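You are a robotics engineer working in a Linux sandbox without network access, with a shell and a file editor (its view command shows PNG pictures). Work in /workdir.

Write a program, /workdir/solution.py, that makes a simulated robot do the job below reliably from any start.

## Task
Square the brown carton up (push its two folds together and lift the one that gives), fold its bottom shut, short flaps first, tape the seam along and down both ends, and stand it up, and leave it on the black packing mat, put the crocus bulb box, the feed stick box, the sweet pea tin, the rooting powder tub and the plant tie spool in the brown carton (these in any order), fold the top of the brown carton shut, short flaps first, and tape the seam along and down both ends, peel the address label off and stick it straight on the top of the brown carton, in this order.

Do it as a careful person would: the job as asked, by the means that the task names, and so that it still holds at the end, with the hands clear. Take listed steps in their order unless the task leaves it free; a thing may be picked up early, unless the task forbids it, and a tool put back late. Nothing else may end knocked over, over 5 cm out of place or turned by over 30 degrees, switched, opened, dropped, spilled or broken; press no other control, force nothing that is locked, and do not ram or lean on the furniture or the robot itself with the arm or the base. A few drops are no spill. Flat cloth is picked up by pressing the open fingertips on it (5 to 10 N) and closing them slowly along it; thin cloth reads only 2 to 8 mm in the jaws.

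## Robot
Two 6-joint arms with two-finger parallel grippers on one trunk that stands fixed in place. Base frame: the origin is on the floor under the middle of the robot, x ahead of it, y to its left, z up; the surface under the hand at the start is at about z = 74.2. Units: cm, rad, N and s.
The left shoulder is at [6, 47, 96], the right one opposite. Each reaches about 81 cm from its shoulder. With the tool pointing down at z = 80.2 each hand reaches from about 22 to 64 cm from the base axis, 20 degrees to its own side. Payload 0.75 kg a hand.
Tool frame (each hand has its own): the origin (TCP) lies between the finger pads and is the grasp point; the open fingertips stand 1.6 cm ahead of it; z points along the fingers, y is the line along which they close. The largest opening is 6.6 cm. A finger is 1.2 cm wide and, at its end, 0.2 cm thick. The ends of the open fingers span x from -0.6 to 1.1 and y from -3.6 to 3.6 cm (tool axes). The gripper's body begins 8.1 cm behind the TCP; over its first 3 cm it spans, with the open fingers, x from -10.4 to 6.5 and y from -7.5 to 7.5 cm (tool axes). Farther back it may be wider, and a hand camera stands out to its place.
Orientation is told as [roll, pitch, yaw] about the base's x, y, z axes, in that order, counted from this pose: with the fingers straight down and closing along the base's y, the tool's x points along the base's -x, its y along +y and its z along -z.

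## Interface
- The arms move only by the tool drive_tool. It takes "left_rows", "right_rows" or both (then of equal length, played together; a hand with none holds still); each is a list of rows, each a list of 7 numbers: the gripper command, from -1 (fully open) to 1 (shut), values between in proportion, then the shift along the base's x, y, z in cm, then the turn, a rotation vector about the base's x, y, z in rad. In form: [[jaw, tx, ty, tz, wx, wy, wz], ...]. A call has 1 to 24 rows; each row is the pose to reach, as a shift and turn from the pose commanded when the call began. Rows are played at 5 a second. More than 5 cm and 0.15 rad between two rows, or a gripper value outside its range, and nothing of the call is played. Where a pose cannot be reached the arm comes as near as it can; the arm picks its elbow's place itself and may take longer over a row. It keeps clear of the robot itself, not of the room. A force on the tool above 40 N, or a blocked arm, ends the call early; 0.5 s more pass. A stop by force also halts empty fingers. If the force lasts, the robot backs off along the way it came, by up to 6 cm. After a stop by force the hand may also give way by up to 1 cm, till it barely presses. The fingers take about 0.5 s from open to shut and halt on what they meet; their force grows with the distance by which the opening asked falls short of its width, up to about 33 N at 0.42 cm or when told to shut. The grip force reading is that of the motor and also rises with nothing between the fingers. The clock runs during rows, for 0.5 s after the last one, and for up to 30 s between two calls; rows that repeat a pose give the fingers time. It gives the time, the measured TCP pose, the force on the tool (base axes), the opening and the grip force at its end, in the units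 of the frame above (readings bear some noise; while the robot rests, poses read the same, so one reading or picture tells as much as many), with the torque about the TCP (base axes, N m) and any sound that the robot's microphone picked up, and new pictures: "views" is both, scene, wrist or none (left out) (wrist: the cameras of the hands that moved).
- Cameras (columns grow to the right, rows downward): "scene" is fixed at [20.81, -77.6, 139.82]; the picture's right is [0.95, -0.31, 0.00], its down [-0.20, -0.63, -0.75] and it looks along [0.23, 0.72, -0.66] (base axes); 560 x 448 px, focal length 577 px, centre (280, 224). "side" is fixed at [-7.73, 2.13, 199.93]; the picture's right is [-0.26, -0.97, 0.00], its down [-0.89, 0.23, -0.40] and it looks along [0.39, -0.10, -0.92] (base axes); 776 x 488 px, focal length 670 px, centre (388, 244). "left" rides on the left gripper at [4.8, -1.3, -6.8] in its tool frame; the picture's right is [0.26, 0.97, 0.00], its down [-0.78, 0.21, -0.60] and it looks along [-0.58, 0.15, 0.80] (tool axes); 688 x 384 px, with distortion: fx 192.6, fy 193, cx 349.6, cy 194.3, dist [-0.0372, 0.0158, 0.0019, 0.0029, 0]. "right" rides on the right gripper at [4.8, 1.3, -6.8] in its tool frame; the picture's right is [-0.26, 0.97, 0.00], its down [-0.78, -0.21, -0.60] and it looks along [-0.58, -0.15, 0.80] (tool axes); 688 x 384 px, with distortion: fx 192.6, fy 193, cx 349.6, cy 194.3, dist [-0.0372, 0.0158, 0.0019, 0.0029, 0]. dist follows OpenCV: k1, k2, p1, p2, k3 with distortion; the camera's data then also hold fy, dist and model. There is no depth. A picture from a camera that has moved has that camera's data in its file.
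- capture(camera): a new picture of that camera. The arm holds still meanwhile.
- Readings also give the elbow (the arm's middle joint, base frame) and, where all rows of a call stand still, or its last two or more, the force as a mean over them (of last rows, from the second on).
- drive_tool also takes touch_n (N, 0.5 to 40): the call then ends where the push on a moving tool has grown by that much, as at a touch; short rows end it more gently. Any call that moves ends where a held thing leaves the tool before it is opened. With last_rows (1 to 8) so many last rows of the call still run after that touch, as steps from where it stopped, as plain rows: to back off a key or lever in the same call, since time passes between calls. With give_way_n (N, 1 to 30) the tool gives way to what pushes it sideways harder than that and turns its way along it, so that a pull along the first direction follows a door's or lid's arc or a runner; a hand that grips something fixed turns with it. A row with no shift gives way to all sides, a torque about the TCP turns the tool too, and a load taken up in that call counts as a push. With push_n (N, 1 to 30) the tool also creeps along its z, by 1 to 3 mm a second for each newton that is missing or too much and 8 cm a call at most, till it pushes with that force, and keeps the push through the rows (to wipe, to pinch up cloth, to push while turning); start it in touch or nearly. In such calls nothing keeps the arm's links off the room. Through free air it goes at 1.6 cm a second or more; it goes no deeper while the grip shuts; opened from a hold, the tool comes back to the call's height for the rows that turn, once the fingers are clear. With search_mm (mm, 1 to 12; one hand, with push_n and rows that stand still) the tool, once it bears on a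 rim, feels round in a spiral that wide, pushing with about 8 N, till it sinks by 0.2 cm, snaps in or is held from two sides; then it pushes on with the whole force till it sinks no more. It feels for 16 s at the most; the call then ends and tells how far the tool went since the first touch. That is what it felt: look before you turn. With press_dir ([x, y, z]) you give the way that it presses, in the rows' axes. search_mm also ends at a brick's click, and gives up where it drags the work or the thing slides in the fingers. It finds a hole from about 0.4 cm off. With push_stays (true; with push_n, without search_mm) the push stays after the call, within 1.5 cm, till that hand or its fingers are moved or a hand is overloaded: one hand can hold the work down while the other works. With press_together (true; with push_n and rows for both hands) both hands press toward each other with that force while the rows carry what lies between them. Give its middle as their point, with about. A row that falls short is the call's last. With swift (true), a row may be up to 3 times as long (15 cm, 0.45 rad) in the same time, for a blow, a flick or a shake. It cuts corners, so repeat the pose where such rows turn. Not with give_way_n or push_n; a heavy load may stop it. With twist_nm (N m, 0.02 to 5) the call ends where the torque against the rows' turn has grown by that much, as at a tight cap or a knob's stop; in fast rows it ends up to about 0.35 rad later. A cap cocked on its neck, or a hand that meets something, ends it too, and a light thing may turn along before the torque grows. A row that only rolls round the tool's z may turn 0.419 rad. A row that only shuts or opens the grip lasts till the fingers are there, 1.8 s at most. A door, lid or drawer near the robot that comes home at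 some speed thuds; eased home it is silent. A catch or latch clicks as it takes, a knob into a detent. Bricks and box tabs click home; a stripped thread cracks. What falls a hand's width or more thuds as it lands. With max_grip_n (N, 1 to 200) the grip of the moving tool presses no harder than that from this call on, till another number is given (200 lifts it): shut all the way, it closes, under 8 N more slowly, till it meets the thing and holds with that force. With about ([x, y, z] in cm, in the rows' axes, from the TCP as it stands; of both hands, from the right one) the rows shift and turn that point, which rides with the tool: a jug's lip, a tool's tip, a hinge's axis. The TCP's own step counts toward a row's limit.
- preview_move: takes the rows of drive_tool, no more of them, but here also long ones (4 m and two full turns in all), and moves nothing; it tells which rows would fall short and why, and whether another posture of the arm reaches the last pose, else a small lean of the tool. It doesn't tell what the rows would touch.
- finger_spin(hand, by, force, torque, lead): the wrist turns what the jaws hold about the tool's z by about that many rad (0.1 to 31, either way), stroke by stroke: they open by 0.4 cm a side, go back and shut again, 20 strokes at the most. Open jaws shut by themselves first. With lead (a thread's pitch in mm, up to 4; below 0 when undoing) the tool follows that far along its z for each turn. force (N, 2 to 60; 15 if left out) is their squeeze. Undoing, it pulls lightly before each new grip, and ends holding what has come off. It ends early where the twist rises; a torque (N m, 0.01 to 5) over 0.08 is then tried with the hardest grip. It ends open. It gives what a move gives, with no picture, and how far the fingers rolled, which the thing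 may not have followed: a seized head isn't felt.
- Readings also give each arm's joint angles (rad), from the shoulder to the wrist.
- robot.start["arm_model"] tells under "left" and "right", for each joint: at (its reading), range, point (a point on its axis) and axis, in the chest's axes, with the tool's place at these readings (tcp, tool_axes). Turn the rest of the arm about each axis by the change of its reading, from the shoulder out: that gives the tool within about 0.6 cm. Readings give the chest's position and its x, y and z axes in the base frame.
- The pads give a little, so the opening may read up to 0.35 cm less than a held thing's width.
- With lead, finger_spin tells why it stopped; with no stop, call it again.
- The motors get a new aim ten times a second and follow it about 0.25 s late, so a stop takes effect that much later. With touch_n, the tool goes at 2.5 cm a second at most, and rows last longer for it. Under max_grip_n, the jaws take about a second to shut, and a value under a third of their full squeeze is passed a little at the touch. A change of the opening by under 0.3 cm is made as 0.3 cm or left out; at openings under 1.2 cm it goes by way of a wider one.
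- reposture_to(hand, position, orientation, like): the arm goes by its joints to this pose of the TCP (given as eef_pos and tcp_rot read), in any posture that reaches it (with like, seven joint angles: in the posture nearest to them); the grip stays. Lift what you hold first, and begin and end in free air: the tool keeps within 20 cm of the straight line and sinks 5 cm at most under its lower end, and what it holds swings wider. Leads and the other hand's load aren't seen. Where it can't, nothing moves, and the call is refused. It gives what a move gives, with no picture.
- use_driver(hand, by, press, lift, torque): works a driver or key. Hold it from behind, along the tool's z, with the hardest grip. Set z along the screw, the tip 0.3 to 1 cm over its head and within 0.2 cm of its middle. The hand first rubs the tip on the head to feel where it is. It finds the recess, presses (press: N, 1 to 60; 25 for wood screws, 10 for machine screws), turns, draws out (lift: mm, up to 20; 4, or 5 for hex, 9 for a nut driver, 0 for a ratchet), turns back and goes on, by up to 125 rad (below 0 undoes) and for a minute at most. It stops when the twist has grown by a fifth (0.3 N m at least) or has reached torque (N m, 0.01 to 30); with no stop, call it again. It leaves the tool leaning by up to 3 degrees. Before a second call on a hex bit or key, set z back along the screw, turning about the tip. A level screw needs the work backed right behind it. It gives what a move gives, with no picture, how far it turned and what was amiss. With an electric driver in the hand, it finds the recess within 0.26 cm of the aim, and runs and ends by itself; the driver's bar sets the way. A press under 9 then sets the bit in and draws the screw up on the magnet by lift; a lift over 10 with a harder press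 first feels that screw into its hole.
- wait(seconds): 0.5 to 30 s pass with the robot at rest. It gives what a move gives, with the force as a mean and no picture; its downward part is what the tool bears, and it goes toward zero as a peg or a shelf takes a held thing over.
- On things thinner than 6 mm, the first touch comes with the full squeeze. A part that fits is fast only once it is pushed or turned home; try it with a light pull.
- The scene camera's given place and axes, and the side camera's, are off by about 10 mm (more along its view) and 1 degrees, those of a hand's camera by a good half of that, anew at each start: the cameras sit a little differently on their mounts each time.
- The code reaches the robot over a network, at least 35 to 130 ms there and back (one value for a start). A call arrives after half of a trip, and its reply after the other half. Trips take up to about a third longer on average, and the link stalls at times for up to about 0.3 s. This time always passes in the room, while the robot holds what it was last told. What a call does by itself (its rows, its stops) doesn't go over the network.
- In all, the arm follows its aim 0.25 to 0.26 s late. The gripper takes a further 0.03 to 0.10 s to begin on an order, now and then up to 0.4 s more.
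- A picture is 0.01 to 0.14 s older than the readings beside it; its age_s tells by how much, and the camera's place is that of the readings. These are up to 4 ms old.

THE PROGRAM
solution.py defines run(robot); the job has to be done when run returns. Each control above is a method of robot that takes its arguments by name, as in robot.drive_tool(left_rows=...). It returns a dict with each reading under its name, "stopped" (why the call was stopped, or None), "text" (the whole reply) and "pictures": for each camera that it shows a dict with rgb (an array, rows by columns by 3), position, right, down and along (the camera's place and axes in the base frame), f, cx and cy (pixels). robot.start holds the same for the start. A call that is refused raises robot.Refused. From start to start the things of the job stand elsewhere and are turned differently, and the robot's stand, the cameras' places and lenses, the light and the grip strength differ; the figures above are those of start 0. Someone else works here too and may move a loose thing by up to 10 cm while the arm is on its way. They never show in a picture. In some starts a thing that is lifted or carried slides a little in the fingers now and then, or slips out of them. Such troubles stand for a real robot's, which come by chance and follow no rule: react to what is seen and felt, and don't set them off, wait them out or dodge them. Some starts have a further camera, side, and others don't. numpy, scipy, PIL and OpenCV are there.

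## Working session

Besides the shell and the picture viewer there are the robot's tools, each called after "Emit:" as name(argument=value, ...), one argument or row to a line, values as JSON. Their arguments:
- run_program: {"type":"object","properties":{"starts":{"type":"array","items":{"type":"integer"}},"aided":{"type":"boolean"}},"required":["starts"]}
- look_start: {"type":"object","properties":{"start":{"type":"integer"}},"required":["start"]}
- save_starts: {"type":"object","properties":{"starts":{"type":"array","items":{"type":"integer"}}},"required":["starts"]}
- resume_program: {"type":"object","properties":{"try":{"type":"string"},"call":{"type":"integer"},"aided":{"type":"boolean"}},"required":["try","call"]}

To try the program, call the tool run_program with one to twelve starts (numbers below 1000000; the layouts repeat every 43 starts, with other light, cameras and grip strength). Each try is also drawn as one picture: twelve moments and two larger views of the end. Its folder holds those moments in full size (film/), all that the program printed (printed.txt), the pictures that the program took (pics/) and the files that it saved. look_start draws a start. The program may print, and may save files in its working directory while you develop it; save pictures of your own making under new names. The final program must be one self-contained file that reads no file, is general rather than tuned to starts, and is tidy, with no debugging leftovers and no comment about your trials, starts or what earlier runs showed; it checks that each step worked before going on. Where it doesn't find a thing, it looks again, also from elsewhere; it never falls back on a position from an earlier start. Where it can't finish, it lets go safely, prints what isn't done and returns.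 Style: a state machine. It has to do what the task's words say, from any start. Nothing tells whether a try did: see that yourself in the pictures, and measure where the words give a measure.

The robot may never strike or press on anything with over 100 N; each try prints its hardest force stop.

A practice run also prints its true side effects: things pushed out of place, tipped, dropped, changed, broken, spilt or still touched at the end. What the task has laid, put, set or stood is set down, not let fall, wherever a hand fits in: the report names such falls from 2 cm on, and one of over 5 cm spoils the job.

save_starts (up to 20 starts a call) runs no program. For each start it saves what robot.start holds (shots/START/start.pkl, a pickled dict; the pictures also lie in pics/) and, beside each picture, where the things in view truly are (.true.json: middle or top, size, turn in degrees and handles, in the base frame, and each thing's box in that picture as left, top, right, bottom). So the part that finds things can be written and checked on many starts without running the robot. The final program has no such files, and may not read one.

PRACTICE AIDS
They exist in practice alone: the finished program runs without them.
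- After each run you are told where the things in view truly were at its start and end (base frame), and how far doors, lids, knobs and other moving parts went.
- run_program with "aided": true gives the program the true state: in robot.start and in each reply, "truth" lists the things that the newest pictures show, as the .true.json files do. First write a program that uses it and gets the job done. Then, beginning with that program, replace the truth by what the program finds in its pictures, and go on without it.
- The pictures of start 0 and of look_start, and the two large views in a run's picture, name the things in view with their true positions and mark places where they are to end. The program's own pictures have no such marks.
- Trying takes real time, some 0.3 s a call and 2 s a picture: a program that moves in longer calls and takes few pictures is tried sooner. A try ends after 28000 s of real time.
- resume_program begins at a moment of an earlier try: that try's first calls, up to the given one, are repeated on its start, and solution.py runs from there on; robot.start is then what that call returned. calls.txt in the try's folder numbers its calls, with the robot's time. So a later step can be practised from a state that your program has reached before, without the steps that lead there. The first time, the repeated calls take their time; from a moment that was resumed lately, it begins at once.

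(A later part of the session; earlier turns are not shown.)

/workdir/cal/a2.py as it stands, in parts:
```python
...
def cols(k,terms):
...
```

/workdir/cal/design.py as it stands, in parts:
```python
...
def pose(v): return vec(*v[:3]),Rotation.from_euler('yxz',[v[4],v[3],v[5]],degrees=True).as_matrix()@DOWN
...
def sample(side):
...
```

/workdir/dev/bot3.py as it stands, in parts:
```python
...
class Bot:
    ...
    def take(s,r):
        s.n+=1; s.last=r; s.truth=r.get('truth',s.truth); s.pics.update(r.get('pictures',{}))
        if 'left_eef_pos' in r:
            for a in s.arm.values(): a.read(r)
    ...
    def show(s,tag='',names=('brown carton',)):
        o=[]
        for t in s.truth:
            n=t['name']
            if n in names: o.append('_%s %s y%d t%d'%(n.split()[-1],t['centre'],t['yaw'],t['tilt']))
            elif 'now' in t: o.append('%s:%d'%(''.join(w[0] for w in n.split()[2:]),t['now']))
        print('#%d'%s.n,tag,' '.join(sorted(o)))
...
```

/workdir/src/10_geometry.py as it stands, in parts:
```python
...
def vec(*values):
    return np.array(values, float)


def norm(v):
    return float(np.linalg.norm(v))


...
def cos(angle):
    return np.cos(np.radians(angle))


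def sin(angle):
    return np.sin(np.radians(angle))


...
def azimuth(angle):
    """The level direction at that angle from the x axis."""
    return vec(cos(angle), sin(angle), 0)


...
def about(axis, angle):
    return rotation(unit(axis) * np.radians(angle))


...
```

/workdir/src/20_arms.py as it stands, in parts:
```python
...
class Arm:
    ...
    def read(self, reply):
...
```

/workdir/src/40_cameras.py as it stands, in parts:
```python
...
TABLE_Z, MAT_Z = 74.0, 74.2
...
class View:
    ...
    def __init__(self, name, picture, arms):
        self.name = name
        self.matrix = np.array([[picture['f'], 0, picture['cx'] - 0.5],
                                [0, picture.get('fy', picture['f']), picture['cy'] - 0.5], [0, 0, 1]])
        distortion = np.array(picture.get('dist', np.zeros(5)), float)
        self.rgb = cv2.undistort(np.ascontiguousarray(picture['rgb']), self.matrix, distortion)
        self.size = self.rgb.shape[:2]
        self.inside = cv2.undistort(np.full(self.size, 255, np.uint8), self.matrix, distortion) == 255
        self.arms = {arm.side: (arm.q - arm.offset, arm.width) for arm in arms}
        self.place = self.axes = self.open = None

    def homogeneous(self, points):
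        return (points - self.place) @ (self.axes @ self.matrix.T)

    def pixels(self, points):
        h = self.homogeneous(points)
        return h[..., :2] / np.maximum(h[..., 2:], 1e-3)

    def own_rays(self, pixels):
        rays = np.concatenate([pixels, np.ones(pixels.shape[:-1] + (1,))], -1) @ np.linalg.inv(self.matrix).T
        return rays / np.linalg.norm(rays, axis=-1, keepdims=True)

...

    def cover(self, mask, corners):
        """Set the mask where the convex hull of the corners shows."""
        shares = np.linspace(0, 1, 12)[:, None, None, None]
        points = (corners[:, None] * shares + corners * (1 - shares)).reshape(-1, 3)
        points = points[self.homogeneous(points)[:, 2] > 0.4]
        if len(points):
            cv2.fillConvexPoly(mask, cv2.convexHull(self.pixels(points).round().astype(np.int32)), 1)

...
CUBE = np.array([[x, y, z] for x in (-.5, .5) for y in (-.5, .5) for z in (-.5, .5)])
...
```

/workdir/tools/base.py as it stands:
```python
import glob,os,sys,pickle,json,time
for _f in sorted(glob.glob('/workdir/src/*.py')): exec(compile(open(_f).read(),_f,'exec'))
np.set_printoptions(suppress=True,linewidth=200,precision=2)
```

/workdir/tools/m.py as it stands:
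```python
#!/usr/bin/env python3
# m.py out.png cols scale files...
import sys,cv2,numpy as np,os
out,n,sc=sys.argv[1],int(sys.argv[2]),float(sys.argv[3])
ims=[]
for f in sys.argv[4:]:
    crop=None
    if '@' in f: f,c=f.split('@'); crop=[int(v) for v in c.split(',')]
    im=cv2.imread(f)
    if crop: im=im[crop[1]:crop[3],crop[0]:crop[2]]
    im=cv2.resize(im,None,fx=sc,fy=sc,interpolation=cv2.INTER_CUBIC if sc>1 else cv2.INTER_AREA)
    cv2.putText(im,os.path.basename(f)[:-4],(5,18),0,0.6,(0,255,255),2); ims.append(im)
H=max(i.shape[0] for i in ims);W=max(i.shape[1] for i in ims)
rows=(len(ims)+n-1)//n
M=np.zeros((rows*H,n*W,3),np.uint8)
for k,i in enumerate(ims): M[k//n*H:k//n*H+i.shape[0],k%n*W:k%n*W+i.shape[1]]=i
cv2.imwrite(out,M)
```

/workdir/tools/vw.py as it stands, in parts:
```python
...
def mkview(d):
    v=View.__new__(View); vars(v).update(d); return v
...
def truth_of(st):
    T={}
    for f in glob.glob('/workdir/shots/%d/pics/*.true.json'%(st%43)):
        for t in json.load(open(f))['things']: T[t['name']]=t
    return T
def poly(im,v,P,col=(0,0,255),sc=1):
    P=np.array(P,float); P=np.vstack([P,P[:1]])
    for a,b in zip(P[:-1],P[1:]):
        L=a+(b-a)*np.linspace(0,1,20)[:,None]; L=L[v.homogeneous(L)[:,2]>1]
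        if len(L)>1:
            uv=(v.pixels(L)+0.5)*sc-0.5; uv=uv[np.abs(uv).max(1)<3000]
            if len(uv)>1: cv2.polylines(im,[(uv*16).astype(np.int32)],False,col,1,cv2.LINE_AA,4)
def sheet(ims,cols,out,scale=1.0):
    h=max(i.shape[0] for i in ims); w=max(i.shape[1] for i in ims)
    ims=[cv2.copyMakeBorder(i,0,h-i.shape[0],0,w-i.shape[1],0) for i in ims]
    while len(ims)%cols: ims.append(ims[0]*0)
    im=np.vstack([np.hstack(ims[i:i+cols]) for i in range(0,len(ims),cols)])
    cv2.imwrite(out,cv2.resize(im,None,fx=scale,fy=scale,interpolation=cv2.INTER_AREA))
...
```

View /workdir/tmp/a.png

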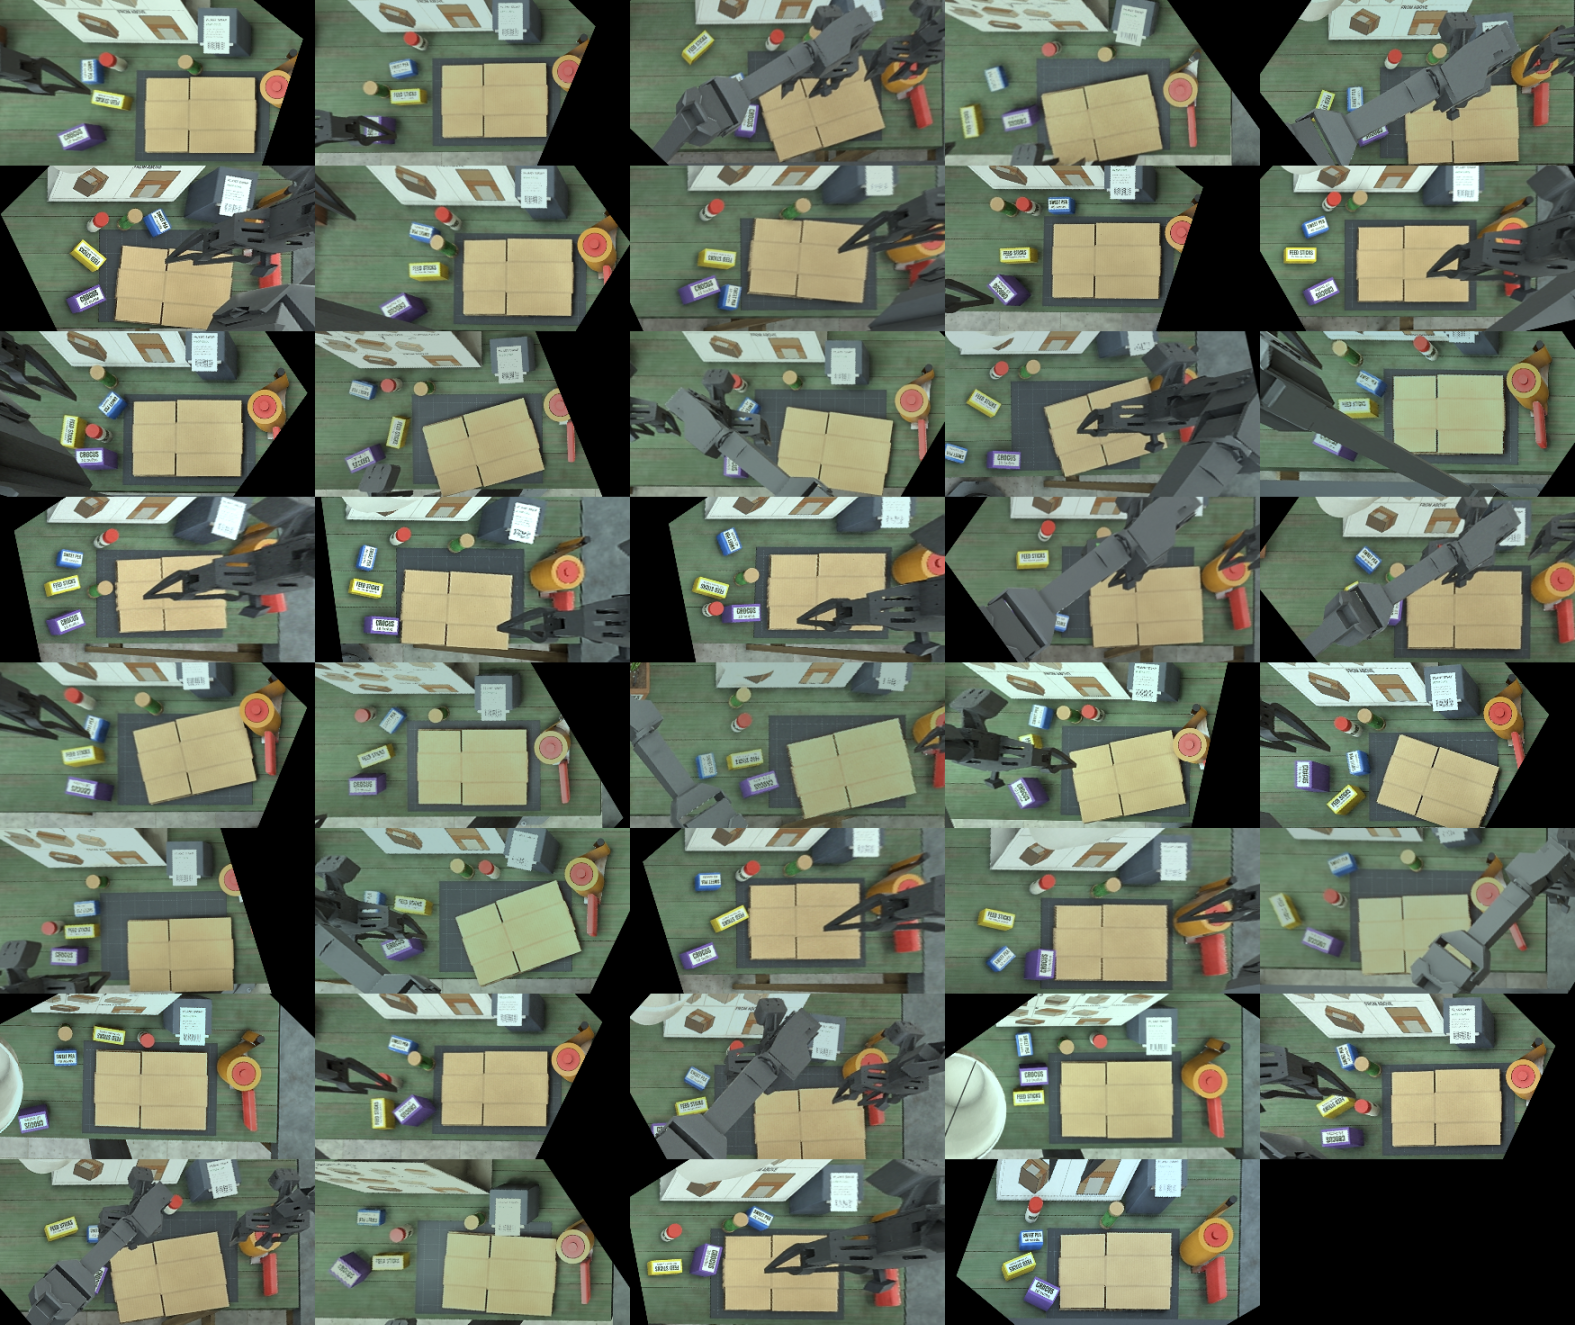

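```bash
cd /workdir; cat > cal/c2.py <<'EOF'
exec(open('/workdir/tools/vw.py').read())
def samp(views,G):
    px=[]
    for v in views:
        uv=v.pixels(G).round().astype(int)
        ok=(v.homogeneous(G)[:,2]>5)&(uv>=0).all(1)&(uv<v.size[::-1]).all(1); uv=uv[ok]; uv=uv[v.open[uv[:,1],uv[:,0]]]
        px.append(cv2.blur(v.rgb,(3,3))[uv[:,1],uv[:,0]])
    return np.vstack(px).astype(float)
def grid(x0,x1,y0,y1,z): return np.stack(np.meshgrid(np.arange(x0,x1,.7),np.arange(y0,y1,.7),[z]),-1).reshape(-1,3)
if __name__=='__main__':
  for st in (21,31,37,39,3,22):
    vs=[mkview(d) for d in pickle.load(open('/workdir/cal/v%d.pkl'%st,'rb'))]; T=truth_of(st); m=T['black packing mat']['top']; c=T['brown carton']['centre']
    for n in ('left','right','scene','side'):
        V=[v for v in vs if v.name==n]; o=[]
        for G in (np.vstack([grid(m[0]-12,m[0]+15,m[1]+25,m[1]+48,74),grid(m[0]-12,m[0]+15,m[1]-42,m[1]-36,74)]),grid(5,19,-30,30,82),grid(c[0]-5,c[0]+5,c[1]-15,c[1]+5,75)):
            p=samp(V,G); o.append(np.median(p,0) if len(p) else np.ones(3))
        print(st,n.ljust(5),*['%s %.2f %.2f'%(x.astype(int),x[0]/x[1],x[2]/x[1]) for x in o],sep=' | ')
EOF
python3 cal/c2.py
```

```text
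21 | left  | [140 153 124] 0.92 0.81 | [125 127 131] 0.98 1.03 | [254 240 187] 1.06 0.78
21 | right | [129 134 104] 0.96 0.78 | [101  97  94] 1.04 0.97 | [243 210 160] 1.16 0.76
21 | scene | [146 155 127] 0.94 0.82 | [166 167 176] 0.99 1.05 | [254 232 184] 1.09 0.79
21 | side  | [107 120  95] 0.89 0.79 | [93 95 98] 0.98 1.03 | [211 180 135] 1.17 0.75
31 | left  | [125 140 124] 0.89 0.89 | [ 98 100 111] 0.98 1.11 | [224 206 171] 1.09 0.83
31 | right | [139 151 124] 0.92 0.82 | [119 117 119] 1.02 1.02 | [253 230 180] 1.10 0.78
31 | scene | [132 124  92] 1.06 0.74 | [110  93  90] 1.18 0.97 | [250 180 126] 1.39 0.70
31 | side  | [141 156 131] 0.90 0.84 | [115 117 126] 0.98 1.08 | [254 223 175] 1.14 0.78
37 | left  | [143 150 124] 0.95 0.83 | [130 126 132] 1.03 1.05 | [254 240 191] 1.06 0.80
37 | right | [139 117  96] 1.19 0.82 | [97 94 93] 1.03 0.99 | [228 204 160] 1.12 0.78
37 | scene | [134 151 129] 0.89 0.85 | [169 181 198] 0.93 1.09 | [249 232 191] 1.07 0.82
37 | side  | [113 122 102] 0.93 0.84 | [101 102 107] 0.99 1.05 | [225 189 145] 1.19 0.77
39 | left  | [123 133 107] 0.92 0.80 | [111 110 114] 1.01 1.04 | [236 206 159] 1.15 0.77
39 | right | [125 131 103] 0.95 0.79 | [107 105 108] 1.02 1.03 | [232 204 157] 1.14 0.77
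39 | scene | [115 120  96] 0.95 0.80 | [93 91 93] 1.02 1.02 | [225 182 136] 1.24 0.75
39 | side  | [140 134  98] 1.04 0.73 | [131 115 108] 1.14 0.94 | [254 198 135] 1.28 0.68
3 | left  | [123 141 123] 0.87 0.87 | [107 110 120] 0.97 1.09 | [224 195 157] 1.15 0.81
3 | right | [120 136 114] 0.88 0.84 | [ 97  99 106] 0.98 1.07 | [225 201 161] 1.12 0.80
3 | scene | [126 137 118] 0.92 0.86 | [141 143 159] 0.99 1.11 | [229 195 157] 1.17 0.81
3 | side  | [116 126 104] 0.92 0.83 | [106 106 113] 1.00 1.07 | [216 184 142] 1.17 0.77
22 | left  | [142 155 124] 0.92 0.80 | [132 134 135] 0.99 1.01 | [255 221 164] 1.15 0.74
22 | right | [141 149 126] 0.95 0.85 | [108 113 122] 0.96 1.08 | [237 221 178] 1.07 0.81
22 | scene | [164 160 135] 1.02 0.84 | [122 119 125] 1.03 1.05 | [254 235 187] 1.08 0.80
22 | side  | [119 130 106] 0.92 0.82 | [102 103 108] 0.99 1.05 | [232 194 148] 1.20 0.76
```

```bash
cd /workdir; cat > src/50_vision.py <<'EOF'
# ---------------------------------------------------------------------------- vision

TABLE_COLOUR = vec(123, 137, 110)
COLOURS = {
    'table': [(123, 137, 110)],
}


def colour_cast(views):
    """Gains that give the table, the greenest large thing in one camera's views, its usual hue."""
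    grid = np.stack(np.meshgrid(np.arange(28, 60.0), np.arange(-50, 45.0), [TABLE_Z]), -1).reshape(-1, 3)
    colours = np.vstack([view.sample(cv2.blur(view.rgb, (5, 5)), grid)[0] for view in views]) + 1.0
    colours = colours[(colours[:, 1] > 70) & (colours[:, 1] < 190)]
    if len(colours) < 50:
        return np.ones(3)
    green = np.log(colours) @ [-0.5, 1, -0.5]
    gains = TABLE_COLOUR / np.median(colours[green > np.quantile(green, 0.6)], 0)
    return gains / gains[1]


EOF
python3 - <<'EOF'
s=open('/workdir/src/40_cameras.py').read()
s=s.replace('''    def cover(self, mask, corners):''','''    def sample(self, image, points):
        """The image's values at those of the points that are in open view, and which these are."""
        u, v = self.pixels(points).round().astype(int).T
        seen = (u >= 0) & (v >= 0) & (u < self.size[1]) & (v < self.size[0]) & (self.homogeneous(points)[:, 2] > 1)
        seen[seen] = self.open[v[seen], u[seen]]
        return image[v[seen], u[seen]], seen

    def cover(self, mask, corners):''')
open('/workdir/src/40_cameras.py','w').write(s)
EOF
cat > cal/c3.py <<'EOF'
exec(open('/workdir/tools/vw.py').read())
import collections
from scipy.cluster.vq import kmeans2
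D=collections.defaultdict(list)
def boxc(c,size,yaw): return vec(*c)+(CUBE*size)@about(Z,yaw).T
for st in (21,31,37,39,3,22):
    vs=[mkview(d) for d in pickle.load(open('/workdir/cal/v%d.pkl'%st,'rb'))]; T=truth_of(st); m=T['black packing mat']['top']; c=T['brown carton']
    gain={n:colour_cast([v for v in vs if v.name==n]) for n in ('left','right','scene','side')}; print(st,*gain.values())
    gun={21:(42.9,-35.8,5),31:(47.9,-35.8,5),37:(44.8,-44.8,3),39:(42.9,-40.8,5),3:(41.6,-34.8,4),22:(49.6,-52.5,-5)}[st]; G=lambda x,y,z: vec(gun[0],gun[1],z)+about(Z,gun[2])@vec(x+14.15,y-5.05,0)
    reg={n.split()[0]:boxc(t['centre'],vec(*t['size'])*([.7,.7,1] if t['size'][0]<5 else 1),t['yaw']) for n,t in T.items() if 'size' in t and 'centre' in t and 'carton' not in n and 'planter' not in n}
    reg['card']=boxc(vec(*c['centre'])+about(Z,c['yaw'])@vec(7.5,0,0),(33,21,0.1),c['yaw']); reg['table']=boxc((m[0]-2,m[1]+50,74),(22,12,0),0); reg['table2']=boxc((m[0]-10,m[1]-38,74),(8,5,0),0)
    reg['plat']=boxc((12,0,82),(14,60,0),0); reg['mat']=boxc((m[0]+14,m[1],74.2),(1.4,42,0),0); reg['handle']=boxc(G(-22,3.36,76),(9,2,3),gun[2]); reg['roll']=boxc(G(-11.35,6.26,77),(8,8,5),gun[2])
    reg['leaf']=boxc((m[0]+26,m[1]+18,82),(4,20,10),0); reg['floor']=boxc((23,0,74),(2,60,0),0) if m[0]>40 else reg['leaf']
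    for v in vs:
        im=np.clip(v.rgb*gain[v.name],0,255)
        for n,C in reg.items():
            mk=np.zeros(v.size,np.uint8); v.cover(mk,C); mk=(cv2.erode(mk,np.ones((3,3)))>0)&v.open; px=im[mk]
            if len(px)>20: D[n].append(px[np.random.randint(len(px),size=min(len(px),150))])
pickle.dump({n:np.vstack(p) for n,p in D.items()},open('/workdir/cal/cols.pkl','wb'))
for n,p in D.items():
    p=np.vstack(p); lab=cv2.cvtColor((p/255).astype(np.float32)[None],cv2.COLOR_RGB2Lab)[0]*[.45,1,1]; k=8 if n in('crocus','feed','sweet','rooting','plant','roll') else 5
    _,l=kmeans2(lab,k,iter=30,minit='++',seed=0); print(n,' '.join('%s:%d'%(tuple(p[l==i].mean(0).astype(int).tolist()),100*(l==i).mean()) for i in np.argsort(-np.bincount(l))).replace(', ',','))
EOF
python3 cal/c3.py; ls runs/06[0-9]_start21/pics | grep png | sed 's/[0-9]*_//' | sort | uniq -c; ls runs/074_start21/pics runs/075_start21/pics| grep png | tr '\n' ' '
```

```text
21 [1.   1.   1.03] [0.93 1.   1.06] [0.97 1.   0.99] [1.01 1.   1.02]
31 [1.03 1.   0.94] [0.97 1.   1.01] [0.83 1.   1.09] [0.99 1.   0.97]
37 [0.97 1.   1.  ] [0.95 1.   1.04] [1.02 1.   0.94] [1. 1. 1.]
39 [0.99 1.   1.02] [0.93 1.   1.08] [0.96 1.   1.06] [0.87 1.   1.12]
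3 [1.03 1.   0.94] [1.01 1.   0.99] [0.98 1.   0.94] [0.98 1.   0.99]
22 [1.   1.   1.02] [0.96 1.   0.97] [0.96 1.   0.97] [1.01 1.   1.  ]
crocus (238,239,237):28 (159,162,150):14 (143,116,185):13 (162,126,214):11 (99,80,131):10 (76,63,93):8 (203,186,226):6 (74,75,73):6
feed (235,239,230):23 (164,167,152):12 (130,113,51):12 (179,157,65):12 (235,225,116):11 (235,234,158):10 (237,239,197):10 (91,90,63):6
sweet (233,238,235):25 (93,134,206):15 (167,171,161):13 (59,88,141):10 (141,174,224):9 (189,209,231):9 (64,83,111):8 (81,91,87):8
rooting (192,190,176):19 (114,115,101):19 (241,93,80):17 (228,99,87):17 (224,116,107):9 (192,122,112):5 (212,176,164):5 (157,62,52):4
plant (229,193,147):21 (78,117,69):14 (53,76,42):14 (187,165,127):11 (94,145,85):11 (234,218,173):10 (92,93,68):9 (122,133,89):6
card (239,209,162):34 (207,179,139):27 (245,240,191):20 (220,208,171):15 (85,78,71):1
table (123,135,110):47 (149,165,134):44 (209,213,205):5 (121,130,196):2 (166,168,201):1
mat (90,94,98):55 (75,74,71):15 (220,216,185):11 (228,203,159):9 (138,130,113):7
leaf (234,242,244):30 (237,237,228):26 (174,142,108):17 (190,182,168):17 (130,124,104):8
floor (160,156,147):31 (232,239,242):23 (224,222,212):21 (165,135,105):15 (81,80,78):8
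address (240,246,247):41 (212,226,238):23 (242,241,233):17 (230,248,244):11 (127,133,137):6
table2 (107,120,100):37 (131,146,120):27 (108,112,94):26 (200,88,84):6 (157,104,94):2
handle (200,78,71):32 (220,114,110):29 (229,143,142):23 (132,75,65):7 (69,64,57):7
roll (205,146,65):20 (223,117,109):17 (226,97,88):15 (164,112,62):13 (229,187,112):10 (228,206,152):9 (219,138,133):7 (115,101,82):5
plat (104,106,113):42 (138,144,152):23 (99,98,98):20 (64,62,61):10 (169,164,157):2
cream (105,109,113):28 (179,169,150):27 (208,209,194):23 (110,103,92):11 (206,220,225):8
slate (134,136,143):26 (202,200,184):24 (105,105,111):22 (206,218,220):15 (71,69,72):11
terracotta (94,101,104):41 (187,111,79):23 (157,97,75):17 (99,63,52):10 (204,192,181):7
      4 left.png
     51 scene.png
     72 side.png
182_scene.png 184_scene.png 186_scene.png 188_scene.png 190_scene.png 192_scene.png 194_scene.png 196_scene.png 198_scene.png 200_scene.png 201_side.png 203_scene.png 207_side.png 211_left.png 182_scene.png 184_scene.png 186_scene.png 188_scene.png 190_scene.png 192_scene.png 194_scene.png 195_side.png 197_scene.png 201_side.png 205_left.png 
```

```bash
cd /workdir; ls runs/07[0-8]_start21/pics/*.png | grep -v scene | tr '\n' ' ' | sed 's/runs\///g; s/_start21\/pics//g'; ls runs/06[0-9]_start21/pics/*left.png runs/05*/pics/*right.png runs/06*/pics/*right.png 2>/dev/null| tr '\n' ' ' | sed 's/runs\///g; s/_start21\/pics//g'; python3 tools/m.py tmp/a.png 3 0.8 runs/075_start21/pics/182_scene.png runs/075_start21/pics/201_side.png runs/075_start21/pics/205_left.png runs/079_start21/pics/447_scene.png runs/079_start21/pics/445_right.png runs/079_start21/pics/446_left.png
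```

```text
070/317_side.png 070/318_side.png 070/324_side.png 070/326_side.png 070/328_side.png 070/330_side.png 070/336_side.png 070/338_left.png 071/317_side.png 071/318_side.png 071/329_side.png 071/332_side.png 071/373_side.png 071/388_left.png 071/390_side.png 072/370_side.png 072/379_side.png 072/381_side.png 073/197_side.png 073/201_side.png 073/205_left.png 073/206_side.png 074/201_side.png 074/207_side.png 074/211_left.png 075/195_side.png 075/201_side.png 075/205_left.png 076/394_side.png 076/400_right.png 076/403_right.png 076/407_right.png 076/409_side.png 077/395_side.png 077/396_side.png 077/401_side.png 077/402_side.png 077/406_right.png 077/408_left.png 077/411_right.png 077/412_left.png 078/419_right.png 078/420_left.png 078/423_right.png 078/424_left.png 078/427_right.png 078/428_left.png 078/431_right.png 078/432_left.png 078/435_right.png 078/436_left.png 054/163_right.png 065/351_left.png 066/343_left.png 068/339_left.png 069/358_left.png 
```

View /workdir/tmp/a.png

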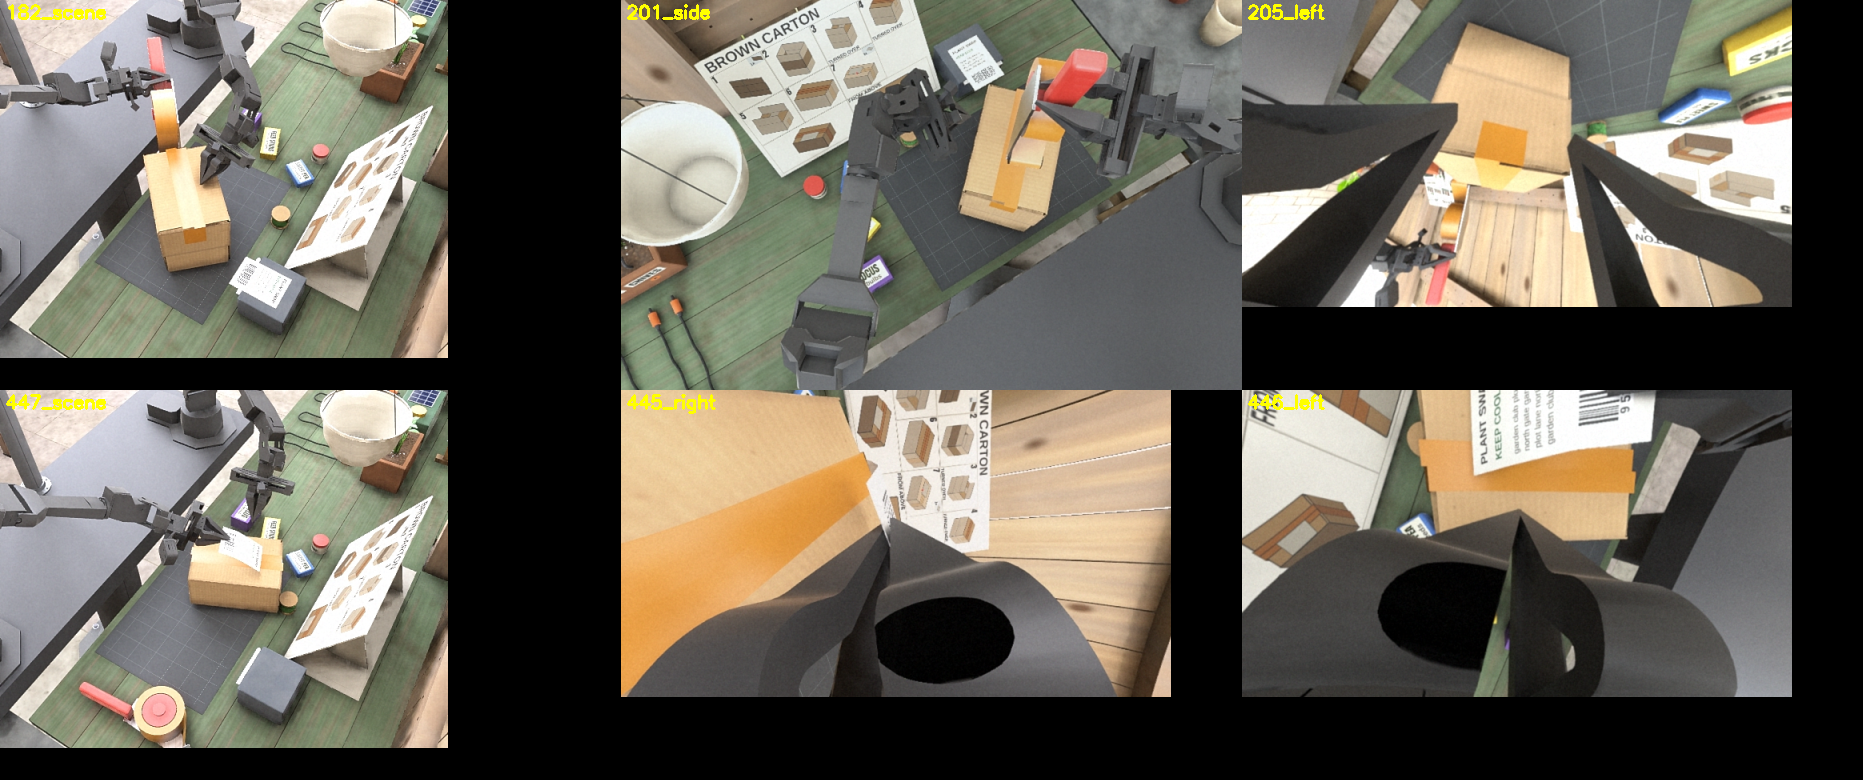

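```bash
cd /workdir; cat > src/50_vision.py <<'EOF'
# ---------------------------------------------------------------------------- vision

COLOURS = {
    'table': [(123, 137, 110), (150, 166, 135), (100, 112, 92), (72, 84, 66), (168, 174, 148)],
    'twine': [(78, 117, 69), (50, 76, 40), (94, 145, 85)],
    'dark': [(90, 94, 98), (60, 60, 62), (28, 28, 28), (138, 144, 152), (115, 114, 114), (70, 76, 90)],
    'pale': [(238, 242, 240), (212, 226, 238), (192, 190, 180), (160, 158, 150), (222, 220, 208)],
    'card': [(239, 209, 162), (207, 179, 139), (243, 236, 190), (220, 208, 171), (175, 142, 105),
             (140, 112, 80), (105, 83, 60), (205, 165, 118), (72, 56, 40)],
    'tape': [(205, 146, 65), (229, 168, 88), (164, 112, 50), (238, 187, 108), (120, 80, 34)],
    'yellow': [(130, 115, 48), (179, 159, 62), (235, 222, 105), (235, 234, 152), (210, 195, 85)],
    'red': [(200, 78, 71), (235, 95, 84), (220, 114, 110), (229, 143, 142), (150, 60, 52)],
    'purple': [(143, 116, 185), (162, 126, 214), (99, 78, 133), (74, 56, 100), (197, 176, 226)],
    'blue': [(93, 134, 206), (59, 88, 141), (141, 174, 224), (50, 75, 118)],
}
LEVELS = 48


def colour_table():
    """For each of LEVELS^3 colours, how likely it is each of the named ones."""
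    def lab(rgb):
        return cv2.cvtColor(np.float32(rgb)[None] / 255, cv2.COLOR_RGB2Lab)[0] * np.float32([0.5, 1, 1])
    steps = (np.arange(LEVELS) + 0.5) * 256 / LEVELS
    grid = lab(np.stack(np.meshgrid(steps, steps, steps, indexing='ij'), -1).reshape(-1, 3))
    distances = np.array([np.linalg.norm(grid[:, None] - lab(samples), axis=2).min(1) for samples in COLOURS.values()])
    odds = np.exp((distances.min(0) - distances) / 1.5)
    return dict(zip(COLOURS, odds / odds.sum(0)))


LIKELY = colour_table()


def colour_cast(views):
    """Gains that give the table, the greenest large thing in one camera's views, its usual hue."""
    grid = np.stack(np.meshgrid(np.arange(28, 60.0), np.arange(-50, 45.0), [TABLE_Z]), -1).reshape(-1, 3)
    colours = np.vstack([view.sample(cv2.blur(view.rgb, (5, 5)), grid)[0] for view in views]) + 1.0
    colours = colours[(colours[:, 1] > 70) & (colours[:, 1] < 190)]
    if len(colours) < 50:
        return np.ones(3)
    green = np.log(colours) @ [-0.5, 1, -0.5]
    gains = COLOURS['table'][0] / np.median(colours[green > np.quantile(green, 0.6)], 0)
    return gains / gains[1]


def evidence(view, palette):
    """For each pixel how well it fits the palette {colour: -1 to 1}; colours not named count -1."""
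    if view.colours is None:
        levels = np.minimum(cv2.GaussianBlur(view.rgb, (0, 0), 0.7) * (view.gains * LEVELS / 256), LEVELS - 1)
        view.colours = levels.astype(int) @ [LEVELS ** 2, LEVELS, 1]
    return sum(LIKELY[name] * palette.get(name, -1) for name in COLOURS)[view.colours]


class Silhouettes:
    """Sums one view's evidence over outlines, for many candidate poses at a time, in square cm."""

    def __init__(self, view, palette, ignore=()):
        self.view = view
        rays = view.own_rays(np.stack(np.meshgrid(*map(np.arange, view.size[::-1])), -1))
        world = rays @ view.axes.T
        before_wall = world[..., 0] * (view.place[2] - TABLE_Z) < -world[..., 2] * (BACK_WALL - view.place[0])
        hidden = np.zeros(view.size, np.uint8)
        for corners in ignore:
            view.cover(hidden, corners)
        weight = rays[..., 2] ** 3 / view.matrix[0, 0] ** 2 * (view.open & before_wall & (hidden == 0))
        self.sums = [np.pad(np.cumsum(image, 1), ((0, 0), (1, 1))) for image in (weight * evidence(view, palette), weight)]

    def __call__(self, faces, rows_wanted, layers=1):
        """faces: candidates x faces x 4 corners x 3. Gives the evidence and, if asked, the area in view."""
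        height, width = self.view.size
        corners = self.view.homogeneous(faces)
        top, bottom = 0, height
        if corners[..., 2].min() > 0.5:
            v = corners[..., 1] / corners[..., 2]
            top, bottom = int(np.clip(v.min(), 0, height)), int(np.clip(v.max() + 1, 0, height))
        stride = max(1, (bottom - top) // rows_wanted)
        rows = np.arange(top + stride // 2, bottom, stride)
        lines = np.cross(corners, np.roll(corners, -1, 2))
        lines *= np.sign((lines[:, :, :1] * corners[:, :, 2:3]).sum(-1, keepdims=True))
        a, b, c = np.moveaxis(lines, (3, 2), (0, 1))[:, :, :, None]
        a = np.where(np.abs(a) < 1e-6, 1e-6, a)
        cuts = np.float32(-b / a) * np.float32(rows)[:, None] + np.float32(0.5 - c / a)
        starts = np.where(a > 0, cuts, 0).max(0).clip(0, width)
        ends = np.sort(np.where(a < 0, cuts, width).min(0).clip(starts, width))
        starts = np.sort(starts)
        starts[..., 1:] = np.maximum(starts[..., 1:], ends[..., :-1])
        limits = np.stack([ends, starts])
        index = limits.astype(int)
        share, index = limits - index, index + rows[:, None] * (width + 2)
        scale = stride * ((faces.mean((1, 2)) - self.view.place) ** 2).sum(1)
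        totals = [(sums.take(index) * (1 - share) + sums.take(index + 1) * share).sum((2, 3)) for sums in self.sums[:layers]]
        return np.array([(total[0] - total[1]) * scale for total in totals])


BACK_WALL = 82.0


def fit(views, palettes, shapes, guess, spread, ignore=(), rounds=16):
    """Fit a model's outlines to the views by the cross-entropy method.

    shapes(candidates) gives the faces of each part of the model; palettes has the parts' colours.
    Returns the best candidate, each part's mean evidence there, and each part's area in view.
    """
    parts = [[Silhouettes(view, palette, ignore) for view in views] for palette in palettes]
    guess, spread, rng = vec(*guess), vec(*spread), np.random.default_rng(0)
    count = 16 + 8 * len(guess)
    weights = np.log(count // 4 + 0.5) - np.log(np.arange(count // 4) + 1)
    weights /= weights.sum()
    mean, scatter = np.zeros(len(guess)), np.eye(len(guess))
    for turn in range(rounds):
        noise = rng.normal(size=(count * (3 if turn == 0 else 1) // 2, len(guess))) @ np.linalg.cholesky(scatter).T
        tries = mean + np.vstack([noise, -noise])
        scores = sum(judge(faces, 30 + 8 * turn)[0] for judges, faces in zip(parts, shapes(guess + tries * spread))
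                     for judge in judges) - 0.15 * (tries ** 2).sum(1)
        steps = tries[np.argsort(-scores)[:len(weights)]] - mean
        mean, scatter = mean + weights @ steps, 0.3 * scatter + 0.7 * (steps.T * weights) @ steps
    best = guess + mean * spread
    sums = np.array([sum(judge(faces, 200, 2)[:, 0] for judge in judges) for judges, faces in zip(parts, shapes(best[None]))])
    return best, sums[:, 0] / (sums[:, 1] + 1), sums[:, 1]


def likely_places(views, palettes, heights, size, box, count):
    """The places in box (x0, x1, y0, y1) round which, seen from above, most of the colours show."""
    xs, ys = np.arange(box[0], box[1], 0.5), np.arange(box[2], box[3], 0.5)
    score = 0
    for palette, z in zip(palettes, heights):
        grid = np.stack(np.meshgrid(xs, ys, [z], indexing='ij'), -1).reshape(-1, 3)
        total, seen = np.zeros(len(grid)), np.full(len(grid), 0.5)
        for view in views:
            values, visible = view.sample(evidence(view, palette), grid)
            total[visible] += values + 1
            seen[visible] += 1
        score = score + np.log(cv2.GaussianBlur((total / seen).reshape(len(xs), -1), (0, 0), size / 1.5) + 0.02)
    places = []
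    for _ in range(count):
        i, j = np.unravel_index(score.argmax(), score.shape)
        places.append(vec(xs[i], ys[j]))
        score[np.hypot(xs[:, None] - xs[i], ys - ys[j]) < size] = -np.inf
    return places


def block(x, y, z):
    """The six faces of a box with the given ranges."""
    ring = ((0, 0), (0, 1), (1, 1), (1, 0))
    return np.array([[(x[k], y[i], z[j]) for i, j in ring] for k in (0, 1)]
                    + [[(x[i], y[k], z[j]) for i, j in ring] for k in (0, 1)]
                    + [[(x[i], y[j], z[k]) for i, j in ring] for k in (0, 1)], float)


def drum(radius, z, sides=8):
    """Faces that cover an upright cylinder with the range z."""
    rim = np.array([azimuth(360 * k / sides) for k in range(sides)]) * radius * (1 + 1.6 / sides ** 2)
    half = sides // 2
    return np.array([rim[[k, k + 1, -k - 2, -k - 1]] + height * Z for k in range(half - 1) for height in z]
                    + [rim[[k, k + half, k + half, k]] + np.outer(np.repeat(z, 2), Z) for k in range(half)])


def posed(faces, poses):
    """Faces (one set, or one for each pose) turned and shifted by poses (x, y, yaw, ...)."""
    x, y, yaw = (poses[:, k, None, None] for k in range(3))
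    u, v, w = np.moveaxis(faces, -1, 0)
    return np.stack([x + cos(yaw) * u - sin(yaw) * v, y + sin(yaw) * u + cos(yaw) * v, w + 0 * x], -1)


EOF
python3 - <<'EOF'
s=open('/workdir/src/40_cameras.py').read()
s=s.replace("self.place = self.axes = self.open = None","self.place = self.axes = self.open = self.gains = self.colours = None")
open('/workdir/src/40_cameras.py','w').write(s)
s=open('/workdir/tools/vw.py').read()
s+='''
def calibrated(st):
    vs=[mkview(d) for d in pickle.load(open('/workdir/cal/v%d.pkl'%st,'rb'))]
    for n in {v.name for v in vs}:
        g=colour_cast([v for v in vs if v.name==n])
        for v in vs:
            if v.name==n: v.gains=g; v.colours=None
    return vs
SHOW=dict(table=(60,120,60),twine=(0,255,0),dark=(40,40,40),pale=(255,255,255),card=(140,190,230),tape=(0,120,255),yellow=(0,255,255),red=(0,0,255),purple=(255,0,200),blue=(255,120,0))
def classes(v):
    evidence(v,{}); return sum(LIKELY[n][:,None]*np.array(c) for n,c in SHOW.items())[v.colours].astype(np.uint8)
'''
open('/workdir/tools/vw.py','w').write(s)
EOF
cat > cal/c4.py <<'EOF'
exec(open('/workdir/tools/vw.py').read())
ims=[]
for st,ks in ((22,(0,1,9,16)),(21,(8,3,16,17)),(31,(2,5,16,17))):
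    vs=calibrated(st); ims+=[classes(vs[k])[:400,:688] for k in ks]
sheet(ims,4,'/workdir/tmp/a.png',0.65)
EOF
time python3 cal/c4.py
```

```text
real	0m0.996s
user	0m1.033s
sys	0m0.101s
```

View /workdir/tmp/a.png

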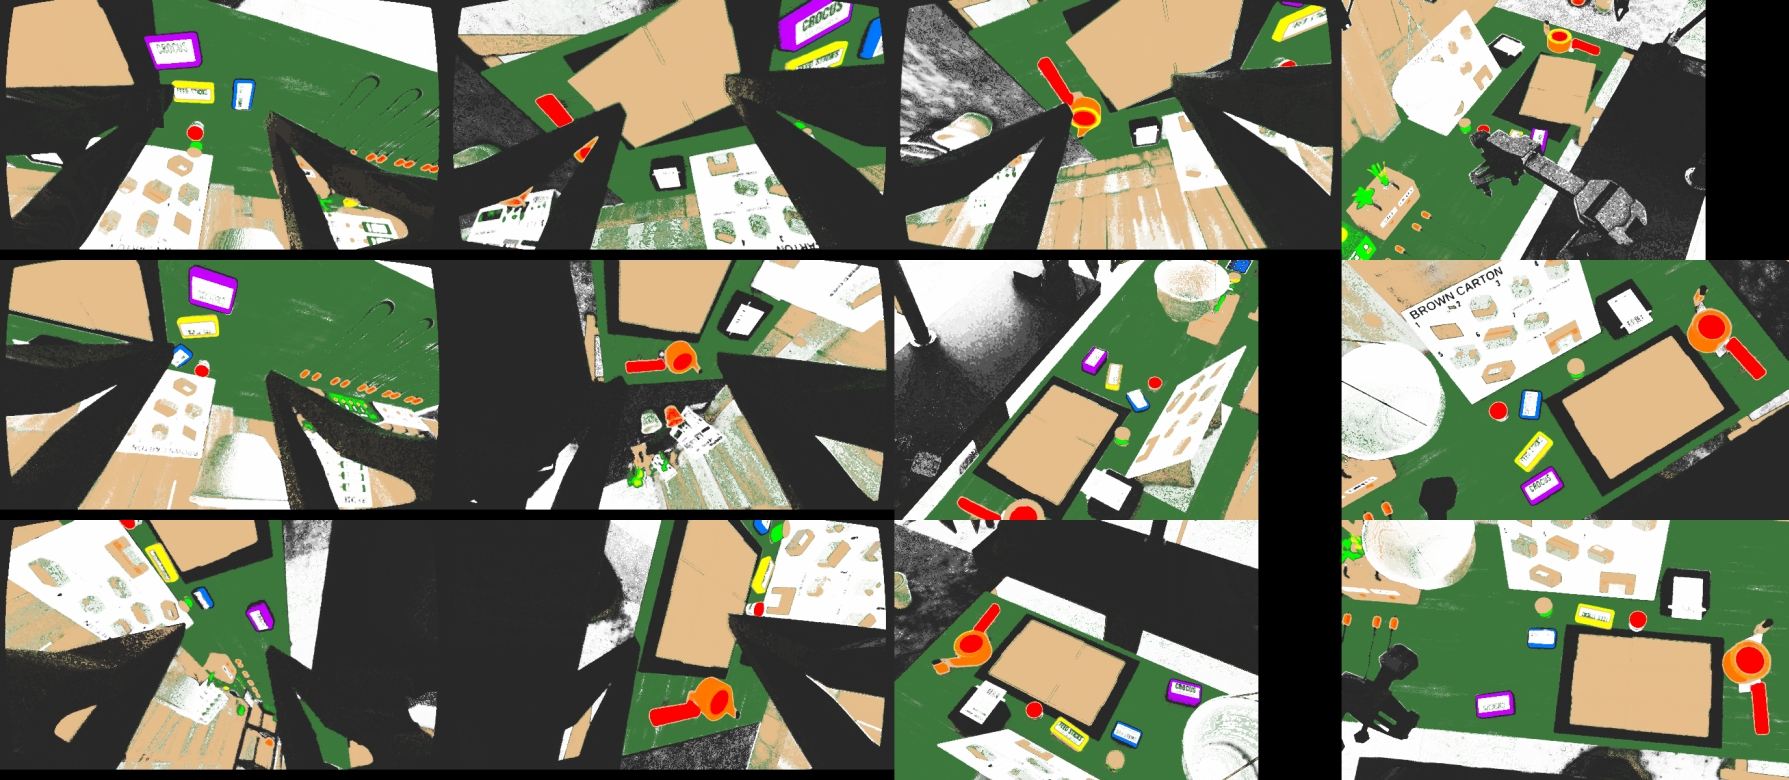

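```bash
cd /workdir; cat > cal/g1.py <<'EOF'
exec(open('/workdir/tools/vw.py').read())
GUN={21:(42.9,-35.8,5),31:(47.9,-35.8,5),37:(44.8,-44.8,3),39:(42.9,-40.8,5),3:(41.6,-34.8,4),22:(49.6,-52.5,-5)}
ims=[]
for st in (21,31,39):
    vs=[v for v in calibrated(st) if v.name!='left']; g=GUN[st]; r=vec(g[0],g[1],0)+about(Z,g[2])@vec(14.15,-5.05,0); pose=np.array([[r[0],r[1],g[2]]])
    def sh(P): return [posed(np.array([np.concatenate([block(p[0:2],p[2:4],p[4:6]),drum(p[8],(p[9]-.2,p[9]),12)+[p[6],p[7],0]]) for p in P]),pose.repeat(len(P),0))]
    b,f,a=fit(vs,[dict(red=1)],sh,(-28,-17,2.3,4.4,74.5,77.5,-11.35,6.26,3.6,80),[1,1,.3,.3,.5,.5,.3,.3,.3,.4],rounds=30); print(st,b,f,a)
    def sh2(P): return [posed(np.array([drum(p[2],p[3:5],12)+[p[0],p[1],0] for p in P]),pose.repeat(len(P),0))]
    b2,f,a=fit(vs,[dict(red=1,tape=1,yellow=1,card=.5)],sh2,(-11.35,6.26,5.7,74.5,79.5),[.3,.3,.3,.5,.5],rounds=20); print(st,b2,f,a)
    if st==31:
        for k in (2,5,6,7,8,9):
            v=vs[k]; c=v.pixels(vec(g[0],g[1],77)).astype(int); im=cv2.resize(v.rgb[:,:,::-1],None,fx=3,fy=3,interpolation=cv2.INTER_CUBIC)
            for F in list(sh(b[None])[0][0][:6])+[sh2(b2[None])[0][0][i] for i in (0,1,8,9)]: poly(im,v,F,(255,0,0),3)
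            poly(im,v,[r+74.4*Z,r+79.4*Z],(0,255,0),3)
            im=cv2.copyMakeBorder(im,330,330,330,330,0); ims.append(im[c[1]*3:c[1]*3+660,c[0]*3:c[0]*3+660])
sheet(ims,3,'/workdir/tmp/a.png',0.8)
EOF
time python3 cal/g1.py
```

```text
21 [-29.2  -16.32   2.53   4.45  75.46  78.42 -10.33   6.28   3.61  79.44] [0.94] [641.46]
21 [-9.95  6.05  5.47 73.26 79.4 ] [0.82] [1086.9]
31 [-29.22 -16.28   2.66   4.68  75.6   78.49 -10.3    6.42   3.63  79.56] [0.94] [665.88]
31 [-10.06   6.24   5.56  73.61  79.62] [0.9] [1104.75]
39 [-28.47 -15.58   2.56   4.58  75.46  78.35  -9.57   6.32   3.65  79.46] [0.95] [581.69]
39 [-9.15  6.04  5.53 73.59 79.36] [0.82] [1048.65]
real	0m29.585s
user	0m29.114s
sys	0m0.288s
```

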